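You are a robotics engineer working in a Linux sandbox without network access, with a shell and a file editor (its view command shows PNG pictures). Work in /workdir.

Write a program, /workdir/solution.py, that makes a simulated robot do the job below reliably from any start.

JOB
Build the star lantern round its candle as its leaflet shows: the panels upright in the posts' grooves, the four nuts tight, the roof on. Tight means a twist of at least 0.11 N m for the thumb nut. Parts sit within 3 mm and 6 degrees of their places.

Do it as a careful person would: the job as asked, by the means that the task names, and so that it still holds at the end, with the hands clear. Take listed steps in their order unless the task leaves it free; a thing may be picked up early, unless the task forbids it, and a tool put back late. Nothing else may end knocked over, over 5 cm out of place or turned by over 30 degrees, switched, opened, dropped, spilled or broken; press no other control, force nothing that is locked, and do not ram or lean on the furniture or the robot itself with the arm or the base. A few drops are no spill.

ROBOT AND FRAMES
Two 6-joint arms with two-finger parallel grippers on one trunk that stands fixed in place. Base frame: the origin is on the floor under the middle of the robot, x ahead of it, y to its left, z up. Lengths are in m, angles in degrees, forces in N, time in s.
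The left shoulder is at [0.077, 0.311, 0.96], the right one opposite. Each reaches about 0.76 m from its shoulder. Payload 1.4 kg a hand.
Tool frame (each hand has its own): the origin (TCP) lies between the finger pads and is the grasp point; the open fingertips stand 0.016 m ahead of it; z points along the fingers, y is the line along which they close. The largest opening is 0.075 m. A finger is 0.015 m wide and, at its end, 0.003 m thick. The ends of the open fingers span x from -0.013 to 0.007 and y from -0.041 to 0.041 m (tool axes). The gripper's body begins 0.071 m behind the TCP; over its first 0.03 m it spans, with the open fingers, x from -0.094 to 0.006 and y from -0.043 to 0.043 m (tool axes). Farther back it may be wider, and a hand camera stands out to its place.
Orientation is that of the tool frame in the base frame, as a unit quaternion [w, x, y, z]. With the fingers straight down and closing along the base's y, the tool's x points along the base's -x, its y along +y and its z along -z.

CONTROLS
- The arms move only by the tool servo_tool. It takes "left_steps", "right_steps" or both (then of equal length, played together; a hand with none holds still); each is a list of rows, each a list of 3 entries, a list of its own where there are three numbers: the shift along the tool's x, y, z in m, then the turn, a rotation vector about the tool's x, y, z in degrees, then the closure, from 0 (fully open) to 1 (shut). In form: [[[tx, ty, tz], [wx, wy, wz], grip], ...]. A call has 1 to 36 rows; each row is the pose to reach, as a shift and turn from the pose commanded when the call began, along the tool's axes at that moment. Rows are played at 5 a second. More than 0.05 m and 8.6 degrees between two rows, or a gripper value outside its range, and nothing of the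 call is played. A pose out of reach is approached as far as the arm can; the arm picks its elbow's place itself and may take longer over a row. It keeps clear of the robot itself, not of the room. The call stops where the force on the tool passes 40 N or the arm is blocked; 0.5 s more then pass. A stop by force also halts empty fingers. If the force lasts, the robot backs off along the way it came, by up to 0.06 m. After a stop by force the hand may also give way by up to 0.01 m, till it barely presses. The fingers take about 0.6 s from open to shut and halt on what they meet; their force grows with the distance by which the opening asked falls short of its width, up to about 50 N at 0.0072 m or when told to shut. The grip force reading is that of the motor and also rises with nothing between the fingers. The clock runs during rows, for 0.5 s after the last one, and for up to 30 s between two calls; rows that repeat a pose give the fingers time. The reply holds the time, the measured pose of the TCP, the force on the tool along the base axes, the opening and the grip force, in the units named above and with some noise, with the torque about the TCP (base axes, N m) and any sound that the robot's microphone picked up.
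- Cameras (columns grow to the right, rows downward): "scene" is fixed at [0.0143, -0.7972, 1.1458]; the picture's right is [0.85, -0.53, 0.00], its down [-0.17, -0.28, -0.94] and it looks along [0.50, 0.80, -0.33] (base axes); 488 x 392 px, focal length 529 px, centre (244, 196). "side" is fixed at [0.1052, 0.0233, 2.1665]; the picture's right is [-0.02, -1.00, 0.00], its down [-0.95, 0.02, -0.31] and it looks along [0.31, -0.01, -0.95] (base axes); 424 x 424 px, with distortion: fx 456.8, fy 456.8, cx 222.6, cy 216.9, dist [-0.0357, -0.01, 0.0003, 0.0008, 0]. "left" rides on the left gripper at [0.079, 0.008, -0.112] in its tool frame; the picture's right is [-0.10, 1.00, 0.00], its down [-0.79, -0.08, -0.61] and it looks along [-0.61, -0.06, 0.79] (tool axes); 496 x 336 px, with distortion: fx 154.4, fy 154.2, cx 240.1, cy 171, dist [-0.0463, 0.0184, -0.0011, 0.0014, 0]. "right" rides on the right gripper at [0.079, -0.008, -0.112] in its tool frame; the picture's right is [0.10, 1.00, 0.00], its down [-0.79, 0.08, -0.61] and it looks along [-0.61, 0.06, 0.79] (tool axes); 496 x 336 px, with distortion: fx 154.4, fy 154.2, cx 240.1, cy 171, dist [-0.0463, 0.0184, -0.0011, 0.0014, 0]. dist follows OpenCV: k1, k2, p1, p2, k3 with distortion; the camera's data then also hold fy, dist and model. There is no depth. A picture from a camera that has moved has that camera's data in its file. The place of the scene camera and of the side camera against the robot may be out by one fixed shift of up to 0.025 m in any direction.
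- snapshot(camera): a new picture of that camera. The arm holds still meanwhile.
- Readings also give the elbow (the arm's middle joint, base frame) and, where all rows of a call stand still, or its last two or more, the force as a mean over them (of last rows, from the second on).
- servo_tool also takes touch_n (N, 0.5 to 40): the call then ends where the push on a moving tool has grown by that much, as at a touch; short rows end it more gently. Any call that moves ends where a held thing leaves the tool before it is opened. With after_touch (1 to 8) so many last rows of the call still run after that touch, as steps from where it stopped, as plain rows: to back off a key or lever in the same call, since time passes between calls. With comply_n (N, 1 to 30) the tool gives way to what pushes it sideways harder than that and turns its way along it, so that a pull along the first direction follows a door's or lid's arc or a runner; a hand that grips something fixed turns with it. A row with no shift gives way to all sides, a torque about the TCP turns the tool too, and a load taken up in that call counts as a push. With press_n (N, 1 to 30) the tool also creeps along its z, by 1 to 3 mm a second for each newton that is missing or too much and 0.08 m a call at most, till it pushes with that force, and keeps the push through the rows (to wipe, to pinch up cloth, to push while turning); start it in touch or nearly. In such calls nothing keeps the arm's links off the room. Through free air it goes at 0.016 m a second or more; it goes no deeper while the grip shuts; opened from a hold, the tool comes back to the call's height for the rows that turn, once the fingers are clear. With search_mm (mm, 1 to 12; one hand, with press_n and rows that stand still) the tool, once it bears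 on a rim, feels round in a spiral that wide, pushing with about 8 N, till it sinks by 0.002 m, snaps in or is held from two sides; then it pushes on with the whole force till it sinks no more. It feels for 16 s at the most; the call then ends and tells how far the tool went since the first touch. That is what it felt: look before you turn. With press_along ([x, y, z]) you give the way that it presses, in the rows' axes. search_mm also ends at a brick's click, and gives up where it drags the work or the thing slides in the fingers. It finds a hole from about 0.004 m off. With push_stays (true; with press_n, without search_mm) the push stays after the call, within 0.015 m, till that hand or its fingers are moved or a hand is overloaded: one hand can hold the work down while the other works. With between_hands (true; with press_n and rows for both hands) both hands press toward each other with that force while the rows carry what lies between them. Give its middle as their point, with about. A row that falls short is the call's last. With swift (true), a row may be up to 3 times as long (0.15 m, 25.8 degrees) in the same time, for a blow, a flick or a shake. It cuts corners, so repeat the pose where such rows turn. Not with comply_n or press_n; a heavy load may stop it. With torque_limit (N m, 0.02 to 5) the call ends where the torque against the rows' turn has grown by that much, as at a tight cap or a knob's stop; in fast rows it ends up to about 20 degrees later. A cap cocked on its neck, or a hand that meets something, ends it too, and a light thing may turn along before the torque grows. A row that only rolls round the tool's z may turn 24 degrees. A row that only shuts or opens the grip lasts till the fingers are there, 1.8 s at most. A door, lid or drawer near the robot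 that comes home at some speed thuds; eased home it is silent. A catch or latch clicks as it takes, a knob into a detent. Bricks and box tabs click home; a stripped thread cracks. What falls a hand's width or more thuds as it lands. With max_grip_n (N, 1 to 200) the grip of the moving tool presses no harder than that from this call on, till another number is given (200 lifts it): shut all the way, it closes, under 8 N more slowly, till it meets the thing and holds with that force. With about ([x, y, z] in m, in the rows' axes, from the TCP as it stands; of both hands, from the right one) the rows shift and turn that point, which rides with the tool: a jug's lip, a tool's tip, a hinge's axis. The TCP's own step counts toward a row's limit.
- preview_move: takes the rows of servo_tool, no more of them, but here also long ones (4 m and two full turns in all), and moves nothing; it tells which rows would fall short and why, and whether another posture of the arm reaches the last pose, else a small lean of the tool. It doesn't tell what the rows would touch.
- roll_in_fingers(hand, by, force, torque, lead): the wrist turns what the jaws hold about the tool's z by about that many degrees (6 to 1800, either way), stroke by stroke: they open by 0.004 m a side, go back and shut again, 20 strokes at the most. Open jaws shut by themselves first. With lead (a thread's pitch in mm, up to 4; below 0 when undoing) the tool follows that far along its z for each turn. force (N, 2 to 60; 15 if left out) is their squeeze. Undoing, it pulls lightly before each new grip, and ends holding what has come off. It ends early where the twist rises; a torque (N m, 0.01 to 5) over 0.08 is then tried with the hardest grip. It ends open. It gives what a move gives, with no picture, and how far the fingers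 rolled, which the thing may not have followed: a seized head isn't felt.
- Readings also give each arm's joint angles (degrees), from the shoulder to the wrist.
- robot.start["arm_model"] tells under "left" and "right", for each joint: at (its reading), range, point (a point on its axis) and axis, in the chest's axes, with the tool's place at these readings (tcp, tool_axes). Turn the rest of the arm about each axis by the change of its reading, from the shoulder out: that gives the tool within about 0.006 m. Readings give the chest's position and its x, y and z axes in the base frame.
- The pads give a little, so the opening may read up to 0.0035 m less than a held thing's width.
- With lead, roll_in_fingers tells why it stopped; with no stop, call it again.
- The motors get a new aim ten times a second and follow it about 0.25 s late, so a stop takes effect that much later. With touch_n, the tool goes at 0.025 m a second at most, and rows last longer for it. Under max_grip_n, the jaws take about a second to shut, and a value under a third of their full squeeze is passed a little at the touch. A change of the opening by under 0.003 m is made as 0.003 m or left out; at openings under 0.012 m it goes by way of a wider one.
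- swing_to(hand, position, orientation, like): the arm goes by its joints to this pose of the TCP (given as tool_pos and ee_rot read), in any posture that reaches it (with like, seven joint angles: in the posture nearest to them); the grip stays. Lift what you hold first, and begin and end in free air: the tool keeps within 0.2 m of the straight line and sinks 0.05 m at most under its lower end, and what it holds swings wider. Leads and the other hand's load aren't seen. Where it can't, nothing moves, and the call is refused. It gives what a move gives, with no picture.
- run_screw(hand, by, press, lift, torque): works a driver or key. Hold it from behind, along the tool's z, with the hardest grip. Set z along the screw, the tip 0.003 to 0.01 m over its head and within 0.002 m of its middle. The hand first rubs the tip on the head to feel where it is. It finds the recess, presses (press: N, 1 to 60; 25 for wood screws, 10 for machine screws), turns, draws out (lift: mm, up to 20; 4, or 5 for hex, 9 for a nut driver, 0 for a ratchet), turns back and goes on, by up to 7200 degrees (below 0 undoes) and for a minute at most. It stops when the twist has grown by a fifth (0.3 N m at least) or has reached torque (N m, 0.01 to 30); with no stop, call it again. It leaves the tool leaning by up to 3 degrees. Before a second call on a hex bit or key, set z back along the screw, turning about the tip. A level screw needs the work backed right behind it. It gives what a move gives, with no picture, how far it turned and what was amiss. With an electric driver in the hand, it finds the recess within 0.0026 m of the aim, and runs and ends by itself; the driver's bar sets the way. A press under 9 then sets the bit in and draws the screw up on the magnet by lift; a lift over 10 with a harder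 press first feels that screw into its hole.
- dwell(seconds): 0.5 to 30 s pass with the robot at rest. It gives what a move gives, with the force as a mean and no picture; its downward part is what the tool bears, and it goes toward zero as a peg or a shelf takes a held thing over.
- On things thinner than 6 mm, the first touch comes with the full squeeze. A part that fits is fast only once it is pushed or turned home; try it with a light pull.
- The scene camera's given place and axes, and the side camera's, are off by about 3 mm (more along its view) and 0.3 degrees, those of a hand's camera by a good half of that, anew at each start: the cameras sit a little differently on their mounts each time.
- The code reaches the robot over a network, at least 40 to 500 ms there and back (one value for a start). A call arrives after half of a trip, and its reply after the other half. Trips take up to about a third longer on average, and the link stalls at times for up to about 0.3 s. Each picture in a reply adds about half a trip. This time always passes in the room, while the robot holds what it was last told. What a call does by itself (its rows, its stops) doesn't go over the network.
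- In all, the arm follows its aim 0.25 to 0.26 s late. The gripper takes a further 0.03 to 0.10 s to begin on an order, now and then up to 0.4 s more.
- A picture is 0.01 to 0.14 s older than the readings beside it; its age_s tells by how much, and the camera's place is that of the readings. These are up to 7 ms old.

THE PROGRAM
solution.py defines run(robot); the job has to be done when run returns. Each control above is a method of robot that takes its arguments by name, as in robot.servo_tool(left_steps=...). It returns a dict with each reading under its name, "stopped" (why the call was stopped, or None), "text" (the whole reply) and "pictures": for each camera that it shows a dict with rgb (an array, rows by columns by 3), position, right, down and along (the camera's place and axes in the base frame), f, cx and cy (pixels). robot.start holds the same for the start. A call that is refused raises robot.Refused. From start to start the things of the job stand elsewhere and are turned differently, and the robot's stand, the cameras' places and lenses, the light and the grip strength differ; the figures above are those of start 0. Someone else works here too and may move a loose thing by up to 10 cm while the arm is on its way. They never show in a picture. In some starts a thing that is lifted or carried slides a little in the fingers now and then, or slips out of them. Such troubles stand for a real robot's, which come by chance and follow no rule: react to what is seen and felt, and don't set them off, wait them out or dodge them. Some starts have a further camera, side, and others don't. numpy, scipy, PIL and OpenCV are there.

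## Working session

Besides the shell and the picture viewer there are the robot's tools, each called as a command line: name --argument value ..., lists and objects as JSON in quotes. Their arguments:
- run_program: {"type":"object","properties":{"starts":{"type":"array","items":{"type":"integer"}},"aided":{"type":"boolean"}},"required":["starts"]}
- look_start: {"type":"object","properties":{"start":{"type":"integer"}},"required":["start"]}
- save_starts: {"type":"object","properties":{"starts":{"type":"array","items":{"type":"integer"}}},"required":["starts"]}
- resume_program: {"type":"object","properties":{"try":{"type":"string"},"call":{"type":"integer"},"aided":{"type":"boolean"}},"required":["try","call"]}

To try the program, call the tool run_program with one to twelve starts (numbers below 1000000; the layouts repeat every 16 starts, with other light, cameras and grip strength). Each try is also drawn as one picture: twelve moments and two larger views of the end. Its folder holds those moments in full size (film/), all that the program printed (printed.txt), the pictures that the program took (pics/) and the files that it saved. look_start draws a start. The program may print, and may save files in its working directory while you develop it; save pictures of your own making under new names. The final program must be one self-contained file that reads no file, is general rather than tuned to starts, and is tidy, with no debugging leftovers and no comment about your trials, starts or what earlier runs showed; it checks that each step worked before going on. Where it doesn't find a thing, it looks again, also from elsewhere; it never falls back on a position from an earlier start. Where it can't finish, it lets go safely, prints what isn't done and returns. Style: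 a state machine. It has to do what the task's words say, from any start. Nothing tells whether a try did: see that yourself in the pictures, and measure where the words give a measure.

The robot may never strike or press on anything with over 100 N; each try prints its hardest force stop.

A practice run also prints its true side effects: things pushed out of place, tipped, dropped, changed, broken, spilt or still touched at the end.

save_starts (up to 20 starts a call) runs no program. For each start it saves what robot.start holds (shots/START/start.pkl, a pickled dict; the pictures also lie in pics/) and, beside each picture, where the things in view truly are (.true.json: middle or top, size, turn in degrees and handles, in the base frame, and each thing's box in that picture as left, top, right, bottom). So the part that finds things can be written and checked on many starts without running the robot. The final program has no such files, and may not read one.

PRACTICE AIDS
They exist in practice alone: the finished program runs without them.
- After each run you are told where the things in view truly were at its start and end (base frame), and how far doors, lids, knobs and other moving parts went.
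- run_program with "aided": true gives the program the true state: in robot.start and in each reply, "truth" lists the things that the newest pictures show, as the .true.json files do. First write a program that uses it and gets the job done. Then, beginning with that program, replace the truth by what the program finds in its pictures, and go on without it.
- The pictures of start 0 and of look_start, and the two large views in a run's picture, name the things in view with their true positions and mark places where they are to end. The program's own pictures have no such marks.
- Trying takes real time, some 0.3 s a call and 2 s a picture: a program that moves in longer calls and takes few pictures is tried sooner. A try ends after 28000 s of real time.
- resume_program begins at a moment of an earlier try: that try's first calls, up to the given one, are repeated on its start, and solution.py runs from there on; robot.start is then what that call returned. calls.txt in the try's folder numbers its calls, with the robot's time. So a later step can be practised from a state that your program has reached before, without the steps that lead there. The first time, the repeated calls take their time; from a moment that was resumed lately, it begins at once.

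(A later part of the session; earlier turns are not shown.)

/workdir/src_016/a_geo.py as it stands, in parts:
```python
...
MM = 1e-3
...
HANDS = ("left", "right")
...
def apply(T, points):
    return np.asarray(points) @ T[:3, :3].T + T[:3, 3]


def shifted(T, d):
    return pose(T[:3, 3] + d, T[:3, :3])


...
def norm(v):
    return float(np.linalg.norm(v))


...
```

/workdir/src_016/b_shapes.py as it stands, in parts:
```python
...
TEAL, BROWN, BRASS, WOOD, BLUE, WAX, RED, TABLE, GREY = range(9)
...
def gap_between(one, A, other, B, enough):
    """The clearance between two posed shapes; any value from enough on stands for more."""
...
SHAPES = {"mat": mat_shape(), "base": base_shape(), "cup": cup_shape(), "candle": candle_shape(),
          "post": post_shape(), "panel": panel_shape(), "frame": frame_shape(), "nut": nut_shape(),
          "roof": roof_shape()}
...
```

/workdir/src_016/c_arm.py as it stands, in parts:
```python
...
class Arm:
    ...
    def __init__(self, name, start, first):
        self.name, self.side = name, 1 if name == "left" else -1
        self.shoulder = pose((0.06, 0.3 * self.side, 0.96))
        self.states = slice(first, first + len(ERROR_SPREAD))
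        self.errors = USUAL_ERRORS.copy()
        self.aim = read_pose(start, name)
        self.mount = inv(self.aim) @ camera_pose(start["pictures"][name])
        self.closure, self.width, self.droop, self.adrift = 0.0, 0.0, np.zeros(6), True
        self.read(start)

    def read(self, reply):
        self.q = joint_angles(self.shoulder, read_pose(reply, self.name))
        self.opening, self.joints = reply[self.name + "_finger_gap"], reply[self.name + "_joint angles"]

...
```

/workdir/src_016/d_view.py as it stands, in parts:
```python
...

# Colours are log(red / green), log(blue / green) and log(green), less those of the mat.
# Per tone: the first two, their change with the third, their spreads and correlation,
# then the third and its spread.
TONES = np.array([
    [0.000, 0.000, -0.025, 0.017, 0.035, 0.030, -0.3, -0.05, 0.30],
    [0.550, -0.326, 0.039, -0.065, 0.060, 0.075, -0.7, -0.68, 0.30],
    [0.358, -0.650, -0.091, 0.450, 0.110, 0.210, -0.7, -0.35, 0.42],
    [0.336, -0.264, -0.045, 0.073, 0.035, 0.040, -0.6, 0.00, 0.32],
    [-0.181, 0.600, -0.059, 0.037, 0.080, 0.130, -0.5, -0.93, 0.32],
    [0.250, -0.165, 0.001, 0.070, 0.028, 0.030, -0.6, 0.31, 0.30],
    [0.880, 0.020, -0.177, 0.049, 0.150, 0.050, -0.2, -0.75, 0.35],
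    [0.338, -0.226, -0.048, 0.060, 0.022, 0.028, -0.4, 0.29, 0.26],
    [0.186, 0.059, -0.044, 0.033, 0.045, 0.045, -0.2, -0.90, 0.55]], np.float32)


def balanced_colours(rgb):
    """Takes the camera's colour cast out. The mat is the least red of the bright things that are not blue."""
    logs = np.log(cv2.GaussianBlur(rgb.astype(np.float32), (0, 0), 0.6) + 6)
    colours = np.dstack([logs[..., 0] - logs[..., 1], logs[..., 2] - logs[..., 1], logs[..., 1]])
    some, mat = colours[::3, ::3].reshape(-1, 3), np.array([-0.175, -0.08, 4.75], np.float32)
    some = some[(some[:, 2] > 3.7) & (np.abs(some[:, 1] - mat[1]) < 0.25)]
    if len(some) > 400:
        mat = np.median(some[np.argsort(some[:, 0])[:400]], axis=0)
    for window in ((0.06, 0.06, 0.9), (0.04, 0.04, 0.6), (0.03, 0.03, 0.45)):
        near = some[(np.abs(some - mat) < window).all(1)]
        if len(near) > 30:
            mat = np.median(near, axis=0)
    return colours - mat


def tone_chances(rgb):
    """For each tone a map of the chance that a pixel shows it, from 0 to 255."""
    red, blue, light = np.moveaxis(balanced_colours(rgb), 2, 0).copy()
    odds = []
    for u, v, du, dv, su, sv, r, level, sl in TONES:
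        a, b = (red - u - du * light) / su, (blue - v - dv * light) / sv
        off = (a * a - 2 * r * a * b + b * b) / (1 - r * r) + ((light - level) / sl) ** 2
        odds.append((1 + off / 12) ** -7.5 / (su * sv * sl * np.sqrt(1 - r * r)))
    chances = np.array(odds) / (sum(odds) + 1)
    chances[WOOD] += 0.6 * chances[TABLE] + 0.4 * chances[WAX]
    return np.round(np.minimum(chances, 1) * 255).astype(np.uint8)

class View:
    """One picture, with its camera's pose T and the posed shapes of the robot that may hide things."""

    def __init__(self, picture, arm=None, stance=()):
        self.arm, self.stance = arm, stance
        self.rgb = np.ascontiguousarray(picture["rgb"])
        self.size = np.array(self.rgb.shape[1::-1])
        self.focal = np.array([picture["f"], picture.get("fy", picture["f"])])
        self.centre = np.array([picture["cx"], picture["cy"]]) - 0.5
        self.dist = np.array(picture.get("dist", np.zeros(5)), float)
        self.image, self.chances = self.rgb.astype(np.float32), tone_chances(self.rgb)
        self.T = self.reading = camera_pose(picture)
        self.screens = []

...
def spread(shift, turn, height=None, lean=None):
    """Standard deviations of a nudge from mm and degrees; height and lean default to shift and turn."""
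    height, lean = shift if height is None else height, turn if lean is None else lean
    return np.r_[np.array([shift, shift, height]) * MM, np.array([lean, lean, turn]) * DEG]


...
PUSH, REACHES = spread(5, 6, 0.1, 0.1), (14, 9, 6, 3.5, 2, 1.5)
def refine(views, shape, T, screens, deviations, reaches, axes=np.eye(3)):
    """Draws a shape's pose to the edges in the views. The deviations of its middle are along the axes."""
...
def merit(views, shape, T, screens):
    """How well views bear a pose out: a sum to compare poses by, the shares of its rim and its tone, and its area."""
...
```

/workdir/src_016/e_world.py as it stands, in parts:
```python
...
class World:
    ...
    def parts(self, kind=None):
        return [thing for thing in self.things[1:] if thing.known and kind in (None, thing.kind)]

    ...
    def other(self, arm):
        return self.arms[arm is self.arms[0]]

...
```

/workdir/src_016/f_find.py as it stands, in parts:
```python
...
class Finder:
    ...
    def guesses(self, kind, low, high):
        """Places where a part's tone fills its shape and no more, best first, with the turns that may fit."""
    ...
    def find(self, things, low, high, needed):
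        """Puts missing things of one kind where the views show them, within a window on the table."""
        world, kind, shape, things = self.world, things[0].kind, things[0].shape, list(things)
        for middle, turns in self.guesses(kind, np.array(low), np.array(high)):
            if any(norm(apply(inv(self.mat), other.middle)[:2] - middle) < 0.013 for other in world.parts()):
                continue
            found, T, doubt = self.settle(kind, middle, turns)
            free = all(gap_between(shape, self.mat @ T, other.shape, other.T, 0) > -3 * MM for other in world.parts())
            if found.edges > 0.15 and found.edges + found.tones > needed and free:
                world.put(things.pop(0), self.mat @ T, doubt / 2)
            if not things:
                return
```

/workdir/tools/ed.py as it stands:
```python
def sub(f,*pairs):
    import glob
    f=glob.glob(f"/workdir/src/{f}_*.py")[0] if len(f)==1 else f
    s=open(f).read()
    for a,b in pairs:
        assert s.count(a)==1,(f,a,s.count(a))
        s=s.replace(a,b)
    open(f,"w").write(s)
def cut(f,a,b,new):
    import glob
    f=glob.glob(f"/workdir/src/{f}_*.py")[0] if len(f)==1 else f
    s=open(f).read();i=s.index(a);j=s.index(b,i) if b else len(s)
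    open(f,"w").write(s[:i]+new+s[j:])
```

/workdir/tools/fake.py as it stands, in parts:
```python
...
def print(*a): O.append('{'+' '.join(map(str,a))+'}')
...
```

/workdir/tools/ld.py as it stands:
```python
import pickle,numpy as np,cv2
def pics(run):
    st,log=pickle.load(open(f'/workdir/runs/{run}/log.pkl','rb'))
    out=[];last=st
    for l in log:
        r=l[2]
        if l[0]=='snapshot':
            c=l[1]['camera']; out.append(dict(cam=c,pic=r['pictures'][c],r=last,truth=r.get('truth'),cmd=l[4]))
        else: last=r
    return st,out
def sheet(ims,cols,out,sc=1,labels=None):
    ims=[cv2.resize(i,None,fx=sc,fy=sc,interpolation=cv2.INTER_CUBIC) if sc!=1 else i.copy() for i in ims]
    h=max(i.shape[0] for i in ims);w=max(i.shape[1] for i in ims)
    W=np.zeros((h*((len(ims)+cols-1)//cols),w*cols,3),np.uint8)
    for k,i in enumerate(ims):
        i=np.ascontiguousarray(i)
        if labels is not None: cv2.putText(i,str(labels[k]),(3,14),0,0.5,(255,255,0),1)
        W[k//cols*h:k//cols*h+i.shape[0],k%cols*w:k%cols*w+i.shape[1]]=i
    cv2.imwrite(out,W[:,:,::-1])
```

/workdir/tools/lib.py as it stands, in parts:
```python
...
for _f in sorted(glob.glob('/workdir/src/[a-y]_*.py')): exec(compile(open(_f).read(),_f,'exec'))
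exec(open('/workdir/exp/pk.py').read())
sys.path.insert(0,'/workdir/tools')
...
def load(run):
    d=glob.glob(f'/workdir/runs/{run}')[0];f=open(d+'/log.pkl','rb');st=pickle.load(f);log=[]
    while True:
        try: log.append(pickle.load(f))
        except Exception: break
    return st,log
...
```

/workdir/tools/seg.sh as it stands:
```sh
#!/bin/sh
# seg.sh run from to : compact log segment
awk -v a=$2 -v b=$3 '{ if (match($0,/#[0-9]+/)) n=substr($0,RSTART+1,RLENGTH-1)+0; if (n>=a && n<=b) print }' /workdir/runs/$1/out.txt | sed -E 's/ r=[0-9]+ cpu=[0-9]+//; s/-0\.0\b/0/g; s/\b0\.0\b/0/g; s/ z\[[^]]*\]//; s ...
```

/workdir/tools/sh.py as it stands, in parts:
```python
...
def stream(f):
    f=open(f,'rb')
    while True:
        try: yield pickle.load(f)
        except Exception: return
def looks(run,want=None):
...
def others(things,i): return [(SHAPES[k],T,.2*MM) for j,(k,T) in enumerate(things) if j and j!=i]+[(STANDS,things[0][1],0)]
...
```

```bash
cd /workdir; cat exp/pk.py exp/tap.py exp/dev.py exp/r3.py; cat tools/ed.py tools/sg.sh; cat tools/fake.py
```

```text
import pickle as _pickle, io as _io
class _P(_pickle.Pickler):
    def persistent_id(s,o):
        g=globals()
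        if isinstance(o,type) and g.get(o.__name__) is o and not o.__module__.startswith(('scipy','numpy')): return ('c',o.__name__)
        if isinstance(o,Shape):
            for k,v in SHAPES.items():
                if v is o: return ('s',k)
            for k,v in g.items():
                if v is o: return ('c',k)
        if type(o).__name__=='Tap': return ('r',0)
    def reducer_override(s,o):
        if type(o).__name__=='View':
            return (type(o).__new__,(type(o),),{k:v for k,v in o.__dict__.items() if k not in('image','chances','screens')}) if 0 else (_view,({k:v for k,v in o.__dict__.items() if k not in('image','chances','screens')},))
        return NotImplemented
class _view:
    def __new__(c,d):
        v=View.__new__(View);v.__dict__.update(d);v.image=v.rgb.astype(np.float32);v.chances=tone_chances(v.rgb);v.screens=[];return v
class _U(_pickle.Unpickler):
    robot=None
    def persistent_load(s,p): return {'c':lambda:globals()[p[1]],'s':lambda:SHAPES[p[1]],'r':lambda:s.robot}[p[0]]()
def save(o,f): _P(open(f,'wb'),4).dump(o)
def restore(f,robot=None):
    u=_U(open(f,'rb'));u.robot=robot;return u.load()


import pickle as _pickle, builtins as _b, time as _time
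class Tap:
    def __init__(s,robot):
        s._r=robot; s.start=robot.start; s.Refused=robot.Refused; s._f=open('log.pkl','wb'); s.n=0
        _pickle.dump(dict(robot.start),s._f); s.last=dict(robot.start); s.truth=robot.start.get('truth')
    def __getattr__(s,name):
        def f(**k):
            r=getattr(s._r,name)(**k); s.n+=1; s.last.update(r)
            _pickle.dump((name,k,dict(r)),s._f); s._f.flush(); return r
        return f
_out=open('out.txt','w')
def print(*a): _b.print(*a,file=_out,flush=True)
np.set_printoptions(precision=3,suppress=True,linewidth=170)


import os as _os, traceback as _tb
_sc=np.array([1e3]*3+[57.3]*3)
_KIND={'lantern base':'base','candle cup':'cup','battery candle':'candle','grooved post':'post','star panel':'panel','top frame':'frame','lantern roof':'roof','thumb nut':'nut'}
_J=[None];_merit=merit
_START=int(_os.getcwd().split('start')[-1].split('_')[0].split('/')[0]) if 'start' in _os.getcwd() else -1
def _f(a,d=1): return '['+' '.join(f'{x:.{d}f}' for x in np.ravel(a))+']'
def _wrap(cls,name,after):
    f=getattr(cls,name)
    def g(self,*a,**k):
        r=f(self,*a,**k);after(self,r,*a,**k);return r
    setattr(cls,name,g)
_poses=open('poses.pkl','wb')
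def _true(robot,t):
    L=[x for x in robot.last.get('truth') or [] if _KIND.get(x['name'])==t.kind]
    if not L: return ''
    x=min(L,key=lambda x:norm(x['centre']-t.middle))
    return f' T:{t.kind}{_f(np.array(x["centre"])*1e3,0)} yaw{x["yaw"]} tilt{x["tilt"]} z{x["foot_top_z"]}' if norm(x['centre']-t.middle)<.04 else f' T:{t.kind}?'
def _looked(rig,views,*arms):
    j=_J[0];t=j.thing;w=j.world;o=f'   look#{rig.robot.n} {"".join(a.name[0] for a in arms)}'
    if t is not None and t.known:
        m=j.move
        if m and m.thing is t and m.goal.carrier.known:
            if t.carrier is m.arm: o+=' goal'+_f(offset(m.goal.T,t.T)*_sc)+' in'+_f(offset(inv(m.held),t.local)*_sc)+f' gap{m.arm.opening*1e3:.1f}'
            elif j.state=='take': o+=' grasp'+_f(offset(np.eye(4),inv(t.T@m.taken)@m.arm.tool())*_sc)
            else: o+=' goal'+_f(offset(m.goal.T,t.T)*_sc)
        o+=' m'+_f(_merit(views,t.shape,t.T,w.screens(t))[1:],2)+(f' v{_f(t.votes)}' if t.kind=='post' and j.state in('take','align') else '')+_true(rig.robot,t)
        if j.state in('screw','tighten') and w.base.known: o+=f' base{_f(w.base.T[:2,3]*1e3)} {np.degrees(yaw_of(w.base.T)):.1f}'
    print(o)
    for k,v in enumerate(views):
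        _pickle.dump((rig.robot.n-len(views)+k+1,v.arm.name,v.T,[(x.kind,x.T) for x in w.things if x.known],[(a.frames(),a.opening) for a in w.arms],j.state,w.things.index(t) if t else None,[x.known for x in w.things]),_poses);_poses.flush()
_wrap(Rig,'look',_looked)
def drive(robot,job,state,until=lambda j,s:False):
    _J[0]=job;t0=_time.time();last=None
    while state and not until(job,state):
        job.state=state
        if state in('choose','take','carry','align','insert','release','tighten','mount','recover'):
            job.calls=robot.n;save((job,state),f's{robot.n:04d}.pkl')
        t=job.thing;o=f'#{robot.n} t={robot.last["t"]:.0f} r={_time.time()-t0:.0f} cpu={_time.process_time():.0f} {state} {t.kind if t else ""}';last=state
        if state=='take':
            m=job.move;P=t.T@m.taken;Q=m.goal.T@m.held
            o+=f' {m.arm.name} seat={m.goal.seat} at{_f(t.middle*1e3,0)} tilt{np.degrees(tilt_of(t.T)):.0f} yaw{np.degrees(yaw_of(t.local)):.0f} tool {np.degrees(np.arccos(min(-P[2,2],1))):.0f}/{np.degrees(np.arccos(min(-Q[2,2],1))):.0f} slant{np.degrees(norm(offset(m.taken,m.held)[3:])):.0f} open{m.opening*1e3:.0f} stop{m.stop*1e3:.0f}'
        if state in('screw','tighten'): o+=f' {job.move.arm.name} turned{np.degrees(job.move.turned):.0f}'
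        if state=='plan' and t.kind=='post': o+=' v'+_f(t.votes)
        if state=='carry': o+=f' seat={job.move.goal.seat}'
        print(o)
        try: state=job.step(state)
        except Exception: print('CRASH',_tb.format_exc()[-1200:]);break
    job.calls=robot.n;save((job,state),f's{robot.n:04d}.pkl');print('end',robot.n,state)
def begin(robot):
    robot=Tap(robot)
    if robot.start['t']<0.01: return robot,Job(robot),'orient'
    run,call=open('/workdir/resume.txt').read().split()
    job,state=restore(f'/workdir/runs/{run}/s{int(call):04d}.pkl',robot);robot.n=int(call);open('first.txt','w').write(call)
    return robot,job,state
def _moved(rig,r,arm,T,*a,**k):
    j=_J[0]
    if j.state in('insert','lift') and j.move.thing.carrier is arm: print(f'   move#{rig.robot.n} {_f([x*1e3 if np.ndim(x)==0 else x[0] for x in a[:1]])} {_f(offset(j.move.goal.T,j.move.thing.T)[:3]*1e3)} aim{_f(offset(rig.aimed(arm),arm.tool())[:3]*1e3)} F{_f(rig.robot.last[arm.name+"_contact_force"],0)}')
_wrap(Rig,'line',_moved);_wrap(Rig,'stir',_moved)
def _say(rig,tag,arm):
    r=rig.robot.last;lag=offset(arm.aim,read_pose(r,arm.name))*_sc
    print(f'     {tag}#{rig.robot.n} stop={r["stopped"]} M{_f(r[arm.name+"_moment"],2)} F{_f(r[arm.name+"_contact_force"],0)} roll{np.degrees(arm.q[5]):.1f} lag{_f(lag)} gap{arm.opening*1e3:.1f}')
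_wrap(Rig,'twist',lambda rig,r,arm,T:_say(rig,'twist',arm))
_oh=Job.open_hand
def _open_hand(job,opening):
    if job.state=='screw': _say(job.rig,'turn',job.move.arm)
    _oh(job,opening)
Job.open_hand=_open_hand
_fo=World.follow
def _follow(w,thing,views,dev):
    A=thing.T@pose(thing.shape.centre);r=_fo(w,thing,views,dev);d=offset(A,thing.T@pose(thing.shape.centre))*_sc
    if norm(d)>1e-6 or (dev is not SLIDE and r.edges<.3): print(f'   follow {thing.kind} {_f(d)} m{_f(r,2)}')
    return r
World.follow=_follow
def run(robot):
    robot,job,state=begin(robot);t0=_time.time();drive(robot,job,state,lambda j,s:_time.time()-t0>10800)
def sub(f,*pairs):
    import glob
    f=glob.glob(f"/workdir/src/{f}_*.py")[0] if len(f)==1 else f
    s=open(f).read()
    for a,b in pairs:
        assert s.count(a)==1,(f,a,s.count(a))
        s=s.replace(a,b)
    open(f,"w").write(s)
def cut(f,a,b,new):
    import glob
    f=glob.glob(f"/workdir/src/{f}_*.py")[0] if len(f)==1 else f
    s=open(f).read();i=s.index(a);j=s.index(b,i) if b else len(s)
    open(f,"w").write(s[:i]+new+s[j:])
#!/bin/sh
# sg.sh run from to [width]: like seg.sh, terser, with the true foot height
awk -v a=$2 -v b=$3 '{ if (match($0,/#[0-9]+/)) n=substr($0,RSTART+1,RLENGTH-1)+0; if (n>=a && n<=b) print }' /workdir/runs/$1/out.txt | grep -vE "^#.* (choose|plan|inspect|recover|lift|release|check|insert|align|carry) " | sed -E 's/ r=[0-9]+ cpu=[0-9]+//; s/-0\.0\b/0/g; s/\b0\.0\b/0/g; s/ z\[0\.([0-9]+),[^]]*\]/ z\1/; s/\.0 tilt/ t/; s/T:[a-z]+\[([0-9-]+ [0-9-]+) [0-9]+\] yaw/T\1 y/; s/^ +//; s/look#/L/; s/move#/M/; s/ gap[0-9.]+//; s/m\[0?\.?([0-9.]+) 0?\.?([0-9.]+) [0-9.]+\]/m\1,\2/; s/goal\[/g[/; s/setback in /!/' | cut -c1-${4:-130}
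# fake.py faultrate layouts... : kinematic dry run of the state machine, perception stubbed
exec(open('/workdir/tools/p1.py').read().split("def do(")[0])
import traceback,builtins,resource
V=int(os.environ.get('V',0));O=[]
def print(*a): O.append('{'+' '.join(map(str,a))+'}')
class Refused(Exception): pass
class Fake:
    Refused=Refused
    def __init__(s,st,rate,seed):
        s.start=st;s.r=dict(st);s.aim={h:read_pose(st,h) for h in HANDS};s.t=0;s.rate=rate;s.rng=np.random.default_rng(seed);s.empty=False;s.n=0;s.lies={}
    def reply(s,stop=None):
        r=dict(s.r);r['stopped']=stop
        for h in HANDS:
            x,y,z,w=Rotation.from_matrix(s.aim[h][:3,:3]).as_quat();r[h+'_tool_pos']=s.aim[h][:3,3];r[h+'_ee_rot']=[w,x,y,z]
        return r
    def swing_to(s,hand,position,orientation,like):
        assert len(like)==7;json.dumps([position,orientation,like]);w,x,y,z=orientation;s.aim[hand]=pose(position,Rotation.from_quat([x,y,z,w]).as_matrix());return s.reply()
    def roll_in_fingers(s,hand,**k): s.r[hand+'_finger_gap']=.025;r=s.reply();r['text']='';return r
    def dwell(s,**k): return s.reply()
    def snapshot(s,camera): s.t+=.7;s.n+=1;return {'pictures':{camera:None}}
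    def servo_tool(s,swift=False,**k):
        h=[h for h in HANDS if h+'_steps' in k][0];rows=k[h+'_steps'];json.dumps(k);assert 0<len(rows)<=36;s.t+=.2*len(rows)+.7;s.n+=1
        P=[np.eye(4)]+[pose(r[0],rot_exp(np.array(r[1])*DEG)) for r in rows];m=3 if swift else 1
        for a,b in zip(P,P[1:]):
            d=offset(a,b);assert norm(d[:3])<.05*m and norm(d[3:])<8.6*DEG*m,('row too long',d)
        arm=s.job.world.arms[HANDS.index(h)];q=joint_angles(arm.shoulder,s.aim[h]@np.array(P))
        if not((q>LIMITS[:,0]-2*DEG)&(q<LIMITS[:,1]+2*DEG)).all(): O.append('{LIMIT}')
        s.aim[h]=s.aim[h]@P[-1];g=rows[-1][2];assert 0<=g<=1;mv=s.job.move;key=h+'_finger_gap'
        if g<1: s.r[key]=.075*(1-g)
        elif 'max_grip_n' in k: s.r[key]=mv.width-.0005
        elif not arm.width: s.r[key]=0
        if mv: s.r[h+'_moment']=[0,0,.3*(mv.turned*LEAD>=NUT_TRAVEL)]
        if 'torque_limit' in k and mv.turned*LEAD>=NUT_TRAVEL: return s.reply('torque')
        if s.rng.random()<s.rate and s.state not in('survey','finish'):
            t=s.job.thing
            if arm.width and t.held and t.kind!='base' and s.rng.random()<.7:
                s.r[key]=0;O.append('SLIP');w=s.job.world;rest=RESTS[t.kind][s.rng.integers(t.kind=='panel',len(RESTS[t.kind]))][0]
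                for _ in range(999):
                    T=w.dropped(t.kind,rot_z(s.rng.uniform(0,6.3))@rest,np.clip(apply(inv(w.mat.T),t.middle)[:2]+s.rng.normal(0,.07,2),(-.16,-.36),(.08,.36)))
                    if T[2,3]<.05 and Space(w,arm,alone=True).gaps([(t.shape,w.mat.T@shifted(T,UP*.006))],.005).min()>.004 and w.ground(apply(T,t.shape.tips)).max()<=0: break
                s.lies[t]=T;O.append(f'tilt{np.degrees(tilt_of(T)):.0f}')
                return s.reply('slip')
            O.append('STOP');return s.reply('stop')
        return s.reply()
class FV:
    def __init__(s,arm): s.eye=(arm.tool()@arm.eye())[:3,3];s.arm=arm
World.view=lambda w,p,arm:FV(arm)
def observe(w,views,widest=40):
    pass
def _rg(w,post,views): post.votes=np.array([9.,9,0,0]);return False
World.observe=observe;World.follow=lambda *a:Merit(50,.5,.8,500);World.read_grooves=_rg
def merit(views,shape,T,screens): return Merit(0,0,0,500) if R.job.thing in R.lies else Merit(100-T[2,3]*10,.5,.8,500)
def find(f,things,low,high,needed):
    t=things[0];T=R.lies.pop(t,t.last_seen)
    if T is not None: f.world.put(t,f.mat@T,FLAT)
Finder.find=find
rate=float(sys.argv[1])
for s in map(int,sys.argv[2:]):
    t0=time.time();O.clear();st=pickle.load(open(f'/workdir/shots/{s%16}/start.pkl','rb'));R=Fake(st,rate,s);job=R.job=Job(R);w=job.world=job.rig.world=world_of(s%16)
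    for a in w.arms: a.aim=R.aim[a.name]=link_frames(a.shoulder,a.q)[-1];a.mount=inv(read_pose(st,a.name))@camera_pose(st['pictures'][a.name])
    n=[t for t in w.things if not t.known]
    for t in n:
        for x,y in itertools.product((-100,-60,-140,0),(-200,-150,-250,200,-300,-100,0)):
            T=w.mat.T@pose((x*MM,y*MM,0))
            if all(gap_between(t.shape,T,o.shape,o.T,.03)>=.03 for o in w.parts()): w.put(t,T,FLAT);break
    state='choose'
    try:
        while state:
            R.state=state;m=job.move
            if state=='take':
                P=m.thing.T@m.taken;Q=m.goal.T@m.held;sl=np.degrees(norm(offset(m.taken,m.held)[3:]))
                O.append(f'{m.thing.kind[:4]}{"~" if m.goal.seat is None else m.goal.seat}{m.arm.name[0].upper()}({np.degrees(np.arccos(min(-P[2,2],1))):.0f}/{np.degrees(np.arccos(min(-Q[2,2],1))):.0f})'+(f's{sl:.0f}' if sl>1 else '')+(f'E{m.stop*1e3:.0f}' if m.stop else ''))
            if V: O.append(state)
            old=state;n0=sum(job.setbacks.values());b=_io.BytesIO();r=job.rig.robot;job.rig.robot=None;_P(b,4).dump((job,state));job.rig.robot=r
            state=job.step(state)
            if sum(job.setbacks.values())>n0 and ('no ' in O[-1] or 'reach' in O[-1]):
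                open(f'/tmp/fk{s}_{n0}.pkl','wb').write(b.getvalue());O.append(f'[{n0}]')
                if os.environ.get('Q'): break
            if old=='mount' and state=='screw': a,b=job.free_rolls(job.move.arm);O.append(f'<{job.move.arm.name[0]}{np.degrees(b-a):.0f}>')
            if old=='redirect' and state=='carry': O.append(f'>{job.move.goal.seat}')
            if old=='release' and m.thing is w.base: O.append(f'@{w.base.T[0,3]*1e3:.0f},{w.base.T[1,3]*1e3:.0f},{np.degrees(wrap(yaw_of(w.base.T),np.pi/2)):.0f}')
    except Exception: O.append(traceback.format_exc()[-1100:])
    builtins.print(s,*O,f'| t={R.t:.0f} n={R.n} cpu={time.time()-t0:.0f} mem={resource.getrusage(0).ru_maxrss>>10}',flush=True)
```

```bash
cd /workdir
cat > /tmp/e1.py <<'E'
exec(open('/workdir/tools/ed.py').read())
cut('d','# Colours are log','class View:','''# Colours are log(red / green), log(blue / green) and log(green), less those of the mat.
# Per tone one row or more: the first two, their change with the third, their spreads
# and correlation, then the third and its spread.
TONES = (
    (TEAL, 0.000, 0.000, -0.025, 0.017, 0.035, 0.030, -0.3, -0.05, 0.30),
    (BROWN, 0.550, -0.326, 0.039, -0.065, 0.060, 0.075, -0.7, -0.68, 0.30),
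    (BRASS, 0.358, -0.650, -0.091, 0.450, 0.110, 0.210, -0.7, -0.35, 0.42),
    (BRASS, 0.539, -2.413, -0.202, -0.777, 0.060, 0.186, 0.0, -1.36, 0.34),
    (BRASS, 0.266, -1.063, -0.349, 0.062, 0.148, 0.265, -0.4, -1.02, 0.35),
    (WOOD, 0.336, -0.264, -0.045, 0.073, 0.035, 0.040, -0.6, 0.00, 0.32),
    (BLUE, -0.181, 0.600, -0.059, 0.037, 0.080, 0.130, -0.5, -0.93, 0.32),
    (WAX, 0.250, -0.165, 0.001, 0.070, 0.028, 0.030, -0.6, 0.31, 0.30),
    (RED, 0.880, 0.020, -0.177, 0.049, 0.150, 0.050, -0.2, -0.75, 0.35),
    (TABLE, 0.338, -0.226, -0.048, 0.060, 0.022, 0.028, -0.4, 0.29, 0.26),
    (GREY, 0.186, 0.059, -0.044, 0.033, 0.045, 0.045, -0.2, -0.90, 0.55))


def log_colours(rgb):
    logs = np.log(cv2.GaussianBlur(rgb.astype(np.float32), (0, 0), 0.6) + 6)
    return np.dstack([logs[..., 0] - logs[..., 1], logs[..., 2] - logs[..., 1], logs[..., 1]])


def mat_colour(colours):
    """The mat is the least red of the bright things that are not blue."""
    some, mat = colours[::3, ::3].reshape(-1, 3), np.array([-0.175, -0.08, 4.75], np.float32)
    some = some[(some[:, 2] > 3.7) & (np.abs(some[:, 1] - mat[1]) < 0.25)]
    if len(some) > 400:
        mat = np.median(some[np.argsort(some[:, 0])[:400]], axis=0)
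    for window in ((0.06, 0.06, 0.9), (0.04, 0.04, 0.6), (0.03, 0.03, 0.45)):
        near = some[(np.abs(some - mat) < window).all(1)]
        if len(near) > 30:
            mat = np.median(near, axis=0)
    return mat


def tone_chances(colours):
    """For each tone a map of the chance that a pixel shows it, from 0 to 255."""
    red, blue, light = np.moveaxis(colours, 2, 0).copy()
    odds = np.zeros((GREY + 1, *red.shape), np.float32)
    for tone, u, v, du, dv, su, sv, r, level, sl in TONES:
        a, b = (red - u - du * light) / su, (blue - v - dv * light) / sv
        off = (a * a - 2 * r * a * b + b * b) / (1 - r * r) + ((light - level) / sl) ** 2
        odds[tone] += (1 + off / 12) ** -7.5 / (su * sv * sl * (1 - r * r) ** 0.5)
    chances = odds / (odds.sum(0) + 1)
    chances[WOOD] += 0.6 * chances[TABLE] + 0.4 * chances[WAX]
    return np.round(np.minimum(chances, 1) * 255).astype(np.uint8)


''')
sub('d',('''        self.image, self.chances = self.rgb.astype(np.float32), tone_chances(self.rgb)
''','''        colours, mat_colours = log_colours(self.rgb), arm.mat_colours if arm else []
        mat_colours.append(mat_colour(colours))
        self.image, self.chances = self.rgb.astype(np.float32), tone_chances(colours - np.median(mat_colours, axis=0))
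'''))
sub('c',('''        self.closure, self.width, self.droop, self.adrift = 0.0, 0.0, np.zeros(6), True
''','''        self.closure, self.width, self.droop, self.adrift = 0.0, 0.0, np.zeros(6), True
        self.mat_colours = []
'''))
sub('f',('''            free = all(gap_between(shape, self.mat @ T, other.shape, other.T, 0) > -3 * MM for other in world.parts())
''','''            free = all(gap_between(shape, self.mat @ T, other.shape, other.T, 0) > -3 * MM
                       and norm(apply(self.mat @ T, shape.centre) - other.middle) > 0.012 for other in world.parts())
'''),('''        for middle, turns in self.guesses(kind, np.array(low), np.array(high)):
''','''        for middle, turns in self.guesses(kind, np.array(low), np.array(high)) if self.views else ():
'''))
sub('/workdir/exp/pk.py',("v.chances=tone_chances(v.rgb)","c=log_colours(v.rgb);v.chances=tone_chances(c-mat_colour(c))"))
E
python /tmp/e1.py; cat tools/sh.py; cat tools/p1.py | head -40; ls tools runs | tr '\n' ' '
```

```text
# sh.py run cols half scale calls... : pictures with overlays, cropped round the current thing (half=0: whole); n or n:x,y ; suffix r = raw
exec(open('/workdir/tools/lib.py').read())
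def stream(f):
    f=open(f,'rb')
    while True:
        try: yield pickle.load(f)
        except Exception: return
def looks(run,want=None):
    d=f'/workdir/runs/{run}';n0=int(open(d+'/first.txt').read()) if os.path.exists(d+'/first.txt') else 0
    P={e[0]:e for e in stream(d+'/poses.pkl')}
    for n,e in enumerate(stream(d+'/log.pkl')):
        if n and e[0]=='snapshot' and (want is None or n+n0 in want):
            v=View(e[2]['pictures'][e[1]['camera']]);p=P.get(n+n0)
            if not p: yield n+n0,v,[],None,None;continue
            _,name,v.T,things,arms,state,cur,known=p;k=HANDS.index(name);v.name=name
            v.screens=[(gripper_shape(round(o/MM)),F[6],1.5*MM) for F,o in arms]+[(CAMERA,arms[1-k][0][6],3*MM)]
            yield n+n0,v,things,(sum(known[:cur]) if cur is not None and known[cur] else None),state
def others(things,i): return [(SHAPES[k],T,.2*MM) for j,(k,T) in enumerate(things) if j and j!=i]+[(STANDS,things[0][1],0)]
if __name__=='__main__':
    run,cols,half,sc=sys.argv[1],int(sys.argv[2]),int(sys.argv[3]),float(sys.argv[4]);ims=[]
    A=[(int(a.split(':')[0].rstrip('r')),a) for a in sys.argv[5:]];L={e[0]:e for e in looks(run,{n for n,_ in A})}
    for n,a in A:
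        _,v,things,cur,state=L[n];im=cv2.resize(v.rgb,None,fx=sc,fy=sc,interpolation=cv2.INTER_CUBIC if sc>1 else cv2.INTER_AREA)
        for i,(k,T) in enumerate(things if 'r' not in a else []):
            o=Outline(v,SHAPES[k],T,v.screens+others(things,i),1.5)
            if len(o):
                for uv,d,s in zip(o.uv,o.shift,o.strength):
                    cv2.circle(im,tuple(np.round(((uv+.5)*sc-.5)*16).astype(int)),9 if sc>1.5 else 4,(0,255,255) if abs(d)<.7 and s>.1 else (255,0,255),-1,cv2.LINE_AA,4)
        if half:
            c=np.array(list(map(int,a.split(':')[1].split(',')))) if ':' in a else v.project(apply(things[cur][1],SHAPES[things[cur][0]].centre*[1,1,.5]))[0] if cur is not None else v.size/2
            h=int(half*sc);x,y=np.clip((c*sc).astype(int),h,np.array(im.shape[1::-1])-h);im=im[y-h:y+h,x-h:x+h]
        ims.append(im)
    sheet(ims,cols,'/workdir/o.png',labels=[a for _,a in A])
exec(open('/workdir/tools/lib.py').read())
def world_of(s):
    st=pickle.load(open(f'/workdir/shots/{s}/start.pkl','rb'));T={}
    for f in glob.glob(f'/workdir/shots/{s}/pics/*.true.json'):
        for t in json.load(open(f))['things']: T[(t['name'],tuple(t['centre']))]=t
    tr=list(T.values());w=World(st);w.put(w.mat,truth_mat(tr),spread(1,1))
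    for t in tr:
        k=KIND[t['name']];th=[x for x in w.things if x.kind==k and not x.known][0];c=apply(inv(w.mat.T),t['centre']);R=rot_z(t['yaw']*DEG-yaw_of(w.mat.T))
        if t['tilt']>80: R=R@rot_x(np.pi/2)
        elif t['tilt']>5: R=rot_exp(np.array([0,-1.,0] if abs(c[0])>.17 else [-np.sign(c[1]),0,0])*t['tilt']*DEG)@R
        w.put(th,w.mat.T@w.dropped(k,R,c),spread(1,1))
    for a in w.arms: a.q=PARKED.copy();a.errors[:]=0
    return w
def do(w,c,m):
    t=m.thing;a=m.arm;P=t.T@m.taken;Q=m.goal.T@m.held
    o=f'{t.kind[:4]}{"" if m.goal.seat is None else m.goal.seat}{a.name[0].upper()}{c:.0f}({np.degrees(np.arccos(-P[2,2])):.0f}/{np.degrees(np.arccos(-Q[2,2])):.0f})'
    sl=np.degrees(norm(offset(m.taken,m.held)[3:]))
    if sl>1: o+=f's{sl:.0f}'
    if m.width>.07: o+='EDGE'
    t.carrier,t.local,t.seat=m.goal.carrier,m.goal.local,m.goal.seat
    return o
def relay(w,t,site):
    for R,_ in RESTS[t.kind]:
        c,m=plan_move(w,t,rests(w,t,R,site))
        if m: return '~'+do(w,c,m)
    return 'NORELAY-'+t.kind
if __name__=='__main__':
  for s in map(int,sys.argv[1:]):
    w=world_of(s);t0=time.time();g,bl=work_spots(w)[0];o=[f'{s}: spot {g.T[:2,3].round(3)} {np.degrees(yaw_of(g.T)):.0f} c{g.cost:.1f}']
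    for t in bl: o.append(relay(w,t,g.local))
    c,m=plan_move(w,w.base,[Goal(w.mat,g.local@pose(R=rot_z(k*np.pi/2))) for k in range(4)]);o.append(do(w,c,m) if m else 'NOBASE')
    for k in ['cup','candle']+['post']*4+['panel']*4+['frame']+['nut']*len(w.parts('nut'))+['roof']:
        for att in range(3):
            L=sorted([t for t in w.parts(k) if t.seat is None],key=lambda t:norm(t.middle-w.arms[0].shoulder[:3,3]));t=L[0]
            c,m=plan_move(w,t,seats(w,k))
            if m: o.append(do(w,c,m));break
            o.append(relay(w,t,w.base.local))
        else: o.append('FAIL');break
    print(*o,f't={time.time()-t0:.0f}',flush=True)
runs: 002_start2 003_start2 004_start18 004_start2 005_start18 006_start16 006_start17 006_start19 006_start20 006_start21 006_start22 006_start23 006_start24 006_start25 006_start26 006_start27 006_start34 007_start16 007_start19 007_start27 008_start19 008_start27 009_start19 010_start16 010_start25 011_start16 011_start25 012_start25 013_start25 014_start32 014_start34 014_start35 014_start37 014_start38 014_start39 014_start40 014_start41 014_start43 014_start44 014_start45 014_start47 015_start11 016_start48 016_start49 016_start50 016_start51 016_start52 016_start53 016_start56 016_start57 016_start58 016_start59 016_start62 016_start63  tools: b1.py ba0.py c0.py c1.py c2.py c3.py calls.py d1.py d2.py d3.py dry.py ed.py f1.py f2.py fake.py fdev.py g1.py g2.py g3.py g4.py jr.py jumps.py k1.py k2.py kin0.py ld.py lib.py m1.py mont.py nl.py nuts.py p1.py seg.sh sg.sh sh.py t1.py t2.py t3.py t4.py t5.py t6.py tr.py tr2.py v0.py z1.py zm.py 
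```

```bash
cd /workdir; export OMP_NUM_THREADS=1 OPENBLAS_NUM_THREADS=1; cat > /tmp/e2.py <<'E'
exec(open('/workdir/tools/ed.py').read())
sub('/workdir/tools/sh.py',('''    for n,e in enumerate(stream(d+'/log.pkl')):
''','''    A={h:type('A',(),{'mat_colours':[]}) for h in HANDS}
    for n,e in enumerate(stream(d+'/log.pkl')):
        if want is not None and n+n0>max(want): return
        if n and e[0]=='snapshot' and want is not None and n+n0 not in want and (n<150 or n%3==0): A[e[1]['camera']].mat_colours.append(mat_colour(log_colours(e[2]['pictures'][e[1]['camera']]['rgb'])))
'''),("v=View(e[2]['pictures'][e[1]['camera']]);","v=View(e[2]['pictures'][e[1]['camera']],A[e[1]['camera']]);"))
E
python /tmp/e2.py; cat tools/lib.py | head -20
cat > tools/m2.py <<'E'
# merits of the current thing in inspect/take/release looks, true and shifted
exec(open('/workdir/tools/sh.py').read().split("if __name__")[0])
rows=[];rng=np.random.default_rng(0)
for run in sys.argv[2:]:
    P=list(stream(f'/workdir/runs/{run}/poses.pkl'));want={e[0] for e in P if e[5] in('inspect','take','release')}
    for n,v,things,cur,state in looks(run,want):
        if cur is None: continue
        k,T=things[cur];sc=others(things,cur);a=rng.uniform(0,6.3);d=np.array([np.cos(a),np.sin(a),0])
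        m=[merit([v],SHAPES[k],T,sc)[1:]]
        for s in (.015,.035,.07):
            F=refine([v],SHAPES[k],shifted(T,s*d),v.screens*0+sc,PUSH,REACHES);m.append((*merit([v],SHAPES[k],F,sc)[1:],norm((F-T)[:3,3])))
        rows.append((run,n,k,state,m))
pickle.dump(rows,open(sys.argv[1],'wb'))
E
(time python tools/m2.py /tmp/m2a.pkl 016_start{48,50,51,52,53,49}) 2>&1 | tail -4 & (python tools/m2.py /tmp/m2b.pkl 016_start{56,57,58,59,62,63}) ; wait
```

```text
import glob,pickle,sys,time,json,os
for _f in sorted(glob.glob('/workdir/src/[a-y]_*.py')): exec(compile(open(_f).read(),_f,'exec'))
exec(open('/workdir/exp/pk.py').read())
sys.path.insert(0,'/workdir/tools')
from ld import sheet
np.set_printoptions(precision=3,suppress=True,linewidth=170)
def load(run):
    d=glob.glob(f'/workdir/runs/{run}')[0];f=open(d+'/log.pkl','rb');st=pickle.load(f);log=[]
    while True:
        try: log.append(pickle.load(f))
        except Exception: break
    return st,log
def shots(log): return [(k['camera'],r['pictures'][k['camera']]) for n,k,r in log if n=='snapshot']
KIND={'lantern base':'base','candle cup':'cup','battery candle':'candle','grooved post':'post','star panel':'panel','top frame':'frame','lantern roof':'roof','thumb nut':'nut'}
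def truth_poses(tr):
    out=[]
    for t in tr:
        k=KIND[t['name']];R=rot_z(t['yaw']*DEG);c=np.array(t['centre'])
        out.append((k,pose(c-[0,0,t['size'][2]/2],R),t['tilt']))
    return out

real	0m50.339s
user	0m46.545s
sys	0m2.735s
```

```bash
cd /workdir; cat > /tmp/a.py <<'E'
import pickle,numpy as np
np.set_printoptions(precision=2,suppress=True,linewidth=170)
R=pickle.load(open('/tmp/m2a.pkl','rb'))+pickle.load(open('/tmp/m2b.pkl','rb'))
for k in 'base cup candle post panel frame nut roof'.split():
  for st in (('inspect','take'),('release',)):
    L=[r for r in R if r[2]==k and r[3] in st and r[4][0][2]>100]
    if not L: continue
    t=np.array([r[4][0] for r in L]);f=t[:,2]/(t[:,2]+350)
    F=np.array([m for r in L for m in r[4][1:] if m[3]>.005 and m[2]>100]);g=F[:,2]/(F[:,2]+350)
    print(k,st[0][:3],len(L),'edges/f',np.percentile(t[:,0]/f,[0,3,10,50]),'tones',np.percentile(t[:,1],[0,3,10,50]),'| false e',np.percentile(F[:,0]/g,[50,90,97]),'t',np.percentile(F[:,1],[50,90,97]))
for r in R:
    e,t,a=r[4][0]
    if a>100 and e<.24*a/(a+350): print(r[0][-2:],r[1],r[2],r[3][:3],np.array(r[4][0]),end='; ')
E
python /tmp/a.py
```

```text
base ins 52 edges/f [0.28 0.29 0.37 0.52] tones [0.54 0.76 0.79 0.88] | false e [0.07 0.17 0.2 ] t [0.53 0.73 0.8 ]
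base rel 25 edges/f [0.05 0.24 0.32 0.47] tones [0.76 0.76 0.78 0.84] | false e [0.08 0.18 0.21] t [0.53 0.75 0.78]
cup ins 72 edges/f [0.   0.21 0.29 0.5 ] tones [0.   0.62 0.76 0.89] | false e [0.02 0.09 0.11] t [0.02 0.26 0.42]
cup rel 25 edges/f [0.24 0.25 0.27 0.44] tones [0.59 0.68 0.76 0.86] | false e [0.06 0.11 0.19] t [0.05 0.27 0.47]
candle ins 89 edges/f [0.   0.   0.01 0.56] tones [0.   0.02 0.05 0.78] | false e [0.02 0.08 0.14] t [0.05 0.42 0.59]
candle rel 25 edges/f [0.02 0.03 0.63 0.78] tones [0.04 0.32 0.55 0.73] | false e [0.04 0.09 0.17] t [0.1  0.4  0.63]
post ins 172 edges/f [0.01 0.32 0.42 0.61] tones [0.05 0.51 0.68 0.75] | false e [0.03 0.24 0.39] t [0.12 0.68 0.77]
post rel 76 edges/f [0.14 0.46 0.5  0.72] tones [0.33 0.63 0.66 0.75] | false e [0.07 0.37 0.57] t [0.27 0.69 0.76]
panel ins 183 edges/f [0.11 0.28 0.31 0.48] tones [0.47 0.63 0.71 0.76] | false e [0.07 0.45 0.79] t [0.31 0.72 0.82]
panel rel 44 edges/f [0.   0.22 0.3  0.84] tones [0.3  0.36 0.39 0.59] | false e [0.09 1.03 1.33] t [0.28 0.63 0.73]
frame ins 30 edges/f [0.33 0.33 0.37 0.47] tones [0.54 0.59 0.73 0.89] | false e [0.12 0.23 0.25] t [0.48 0.68 0.77]
frame rel 14 edges/f [0.31 0.32 0.36 0.55] tones [0.5  0.51 0.52 0.84] | false e [0.08 0.18 0.27] t [0.43 0.69 0.81]
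nut ins 160 edges/f [0.  0.6 0.8 1.1] tones [0.02 0.74 0.77 0.82] | false e [0.01 0.09 0.14] t [0.   0.2  0.45]
nut rel 44 edges/f [0.69 0.8  0.83 1.15] tones [0.68 0.69 0.74 0.81] | false e [0.05 0.41 0.81] t [0.01 0.39 0.71]
roof ins 36 edges/f [0.1  0.15 0.62 0.71] tones [0.78 0.82 0.9  0.93] | false e [0.02 0.18 0.26] t [0.13 0.52 0.67]
roof rel 11 edges/f [0.41 0.43 0.48 0.57] tones [0.78 0.8  0.84 0.91] | false e [0.05 0.18 0.21] t [0.29 0.59 0.61]
48 426 panel rel [   0.17    0.61 1571.64]; 48 1326 roof ins [   0.09    0.78 2901.31]; 48 1328 roof ins [   0.12    0.81 3377.05]; 50 103 candle ins [   0.      0.01 1980.56]; 50 105 candle ins [   0.      0.02 1817.15]; 50 152 candle tak [   0.14    0.85 1480.9 ]; 50 154 candle tak [   0.14    0.84 1504.21]; 50 156 candle tak [   0.13    0.84 1491.73]; 50 168 candle rel [   0.02    0.43 1027.18]; 50 171 candle ins [   0.02    0.58 1776.67]; 50 173 candle ins [   0.16    0.66 1755.78]; 51 141 candle tak [  0.01   0.   834.12]; 52 335 panel ins [   0.18    0.77 4100.56]; 56 108 cup tak [   0.15    0.94 1034.7 ]; 56 110 cup tak [   0.16    0.94 1047.86]; 56 169 candle rel [  0.02   0.04 909.11]; 56 171 candle ins [   0.01    0.05 1667.14]; 56 173 candle ins [   0.01    0.07 1722.65]; 56 226 candle ins [   0.01    0.05 1828.92]; 56 228 candle ins [   0.01    0.05 2089.74]; 56 313 candle ins [   0.01    0.05 1751.14]; 56 315 candle ins [   0.02    0.23 1684.45]; 56 360 candle ins [   0.02    0.02 1841.39]; 56 362 candle ins [   0.      0.02 1824.66]; 56 447 candle ins [   0.01    0.05 1721.48]; 56 449 candle ins [   0.02    0.24 1680.83]; 56 494 candle ins [   0.02    0.02 1863.26]; 56 496 candle ins [   0.      0.02 1822.73]; 57 375 panel ins [   0.2     0.78 2572.63]; 57 999 nut tak [  0.     0.02 166.93]; 58 150 base rel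 [   0.05    0.79 4596.45]; 58 303 cup ins [   0.      0.   1398.41]; 58 305 cup ins [   0.01    0.   1245.85]; 59 287 post rel [  0.09   0.33 778.17]; 59 331 post ins [   0.01    0.09 2448.43]; 59 333 post ins [   0.01    0.05 2260.76]; 59 337 post ins [   0.19    0.39 1711.89]; 59 339 post ins [   0.18    0.41 2174.95]; 62 438 panel rel [   0.      0.59 1174.33]; 62 450 panel ins [   0.09    0.69 2221.86]; 63 50 candle tak [  0.16   0.09 959.89]; 
```

```bash
cd /workdir; export OMP_NUM_THREADS=1 OPENBLAS_NUM_THREADS=1; grep -n "setback" runs/016_start{48,52,59,62,49,57}/out.txt | cut -c14-150 | awk -F: '{k=$1 $3 $4; if (k!=p) print; p=k}' | head -70; tools/sg.sh 016_start48 1315 1420 | head -50
```

```text
t48/out.txt:389:setback in align: the frame does not come to rest over its seat
t48/out.txt:596:setback in insert: the nut does not go in
t48/out.txt:644:setback in redirect: there is no place for the nut
t48/out.txt:846:setback in redirect: there is no place for the roof
t52/out.txt:282:setback in insert: the panel does not go in
t52/out.txt:330:setback in insert: the panel has slid in the fingers
t52/out.txt:334:setback in redirect: there is no place for the panel
t52/out.txt:368:setback in let_go: the left arm fell short
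t59/out.txt:11:setback in take: the cup is not where it was
t59/out.txt:78:setback in release: the cup is not where it was
t59/out.txt:180:setback in carry: the left arm fell short
t59/out.txt:182:setback in recover: the left arm fell short
t59/out.txt:424:setback in insert: the panel does not go in
t59/out.txt:535:setback in redirect: there is no place for the panel
t62/out.txt:291:setback in check: the panel has not come home
t62/out.txt:331:setback in insert: the panel does not go in
t62/out.txt:626:setback in align: out of reach
t62/out.txt:648:setback in carry: stopped in row 5 (right hand): the held thing left the tool; the commanded pose is now the measured one
t62/out.txt:671:setback in align: out of reach
t62/out.txt:773:setback in align: the base is not where it was
t62/out.txt:909:setback in insert: the roof does not go in
t49/out.txt:9:setback in take: there is no free way
t57/out.txt:209:setback in align: the panel does not come to rest over its seat
t57/out.txt:602:setback in take: the nut is not where it was
t57/out.txt:745:setback in tighten: the nut does not get tight
#1315 t=3340 tighten nut left turned3002
L1317 l g[-0.1 0.1 -3.9 0 0 0] m25,65 T457 149 y-55 t0 z856 base[409.8 122.3] 83.5
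twist#1320 stop=None M[0.10 0.30 0.25] F[-2 1 5] roll-104.6 lag[3.2 -2.1 13.4 -0.8 -1.2 1.8]
twist#1321 stop=None M[0.13 0.44 0.28] F[-1 0 6] roll-104.0 lag[3.7 -2.2 15.3 -1.0 -1.2 2.3]
L1326 r m09,78 T430 -430 y-163 t12 z738
L1328 r m12,81 T430 -430 y-163 t12 z738
follow roof [0 -6.7 -0.1 -0.5 0.3 -6.8] m[288.93 0.48 0.92 6129.55]
#1328 t=3367 take roof right seat=0 at[441 -420 768] tilt14 yaw18 tool 16/30 slant0 open28 stop0
L1331 r grasp[-0.5 -0.4 -43.5 -0.4 0.6 0] m53,92 T430 -430 y-163 t12 z738
L1333 r grasp[1.3 0.1 1.4 -0.1 0.5 0.2] m40,89 T430 -430 y-163 t12 z738
M1335 [] [29.1 -535.9 -89.7] aim[-2.9 1.2 -6.9] F[0 -0 -2]
M1336 [0] [32.0 -536.8 -90.6] aim[-0.4 0.6 -3.8] F[2 -2 -0]
L1337 r g[30.7 -537.0 -90.8 4.7 16.9 -153.6] in[-2.8 -0.3 -2.2 0.3 -2.1 0] m60,91 T430 -429 y-163 t12 z749
#1337 t=3389 redirect roof
!redirect: there is no place for the roof
L1339 r g[27.9 -535.8 -80.4 4.4 17.6 -154.0] in[0.2 -0.1 -0.3 0.2 0 0] m66,90 T428 -428 y-164 t13 z758
#1340 t=3398 redirect roof
!redirect: there is no place for the roof
L1342 r g[27.1 -535.3 -69.2 4.5 18.4 -154.1] in[0.1 0 0 0.1 0.2 0] m65,90 T427 -427 y-164 t13 z769
#1342 t=3401 redirect roof
!redirect: there is no place for the roof
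L1344 r g[26.9 -535.9 -54.4 4.9 18.9 -154.3] in[0 0 0.1 0.1 0.3 0] m68,89 T427 -428 y-164 t13 z784
#1344 t=3404 redirect roof
!redirect: there is no place for the roof
L1346 r g[24.6 -535.1 -43.4 4.7 19.8 -154.6] in[0 0 0.1 0.1 0.1 0] m69,89 T425 -427 y-164 t14 z795
#1346 t=3408 redirect roof
!redirect: there is no place for the roof
L1348 r g[22.5 -534.4 -32.4 4.8 20.4 -154.7] in[0 0 0.1 0.1 0.1 0] m69,89 T423 -427 y-164 t14 z806
#1348 t=3411 redirect roof
!redirect: there is no place for the roof
L1350 r g[20.1 -533.7 -21.1 4.8 20.8 -154.8] in[0 0 0 0.1 0 0] m70,88 T421 -426 y-164 t14 z817
#1350 t=3414 redirect roof
!redirect: there is no place for the roof
L1352 r g[18.9 -533.4 -10.1 4.9 21.2 -155.1] in[0 0 0 0 0 0] m68,86 T419 -426 y-165 t14 z828
#1352 t=3417 redirect roof
!redirect: there is no place for the roof
L1354 r g[17.5 -532.6 1.8 5.3 21.4 -155.2] in[0 0 0 0 0 0] m68,83 T418 -425 y-165 t15 z84
#1354 t=3421 redirect roof
!redirect: there is no place for the roof
L1356 r g[15.7 -531.7 14.4 5.5 21.8 -155.3] in[0 0 0 0 0 0] m67,81 T416 -424 y-165 t15 z852
#1356 t=3424 redirect roof
!redirect: there is no place for the roof
#1356 t=3424 let_go roof
#1359 t=3435 finish roof
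not done: 1 roof
end 1360 None
```

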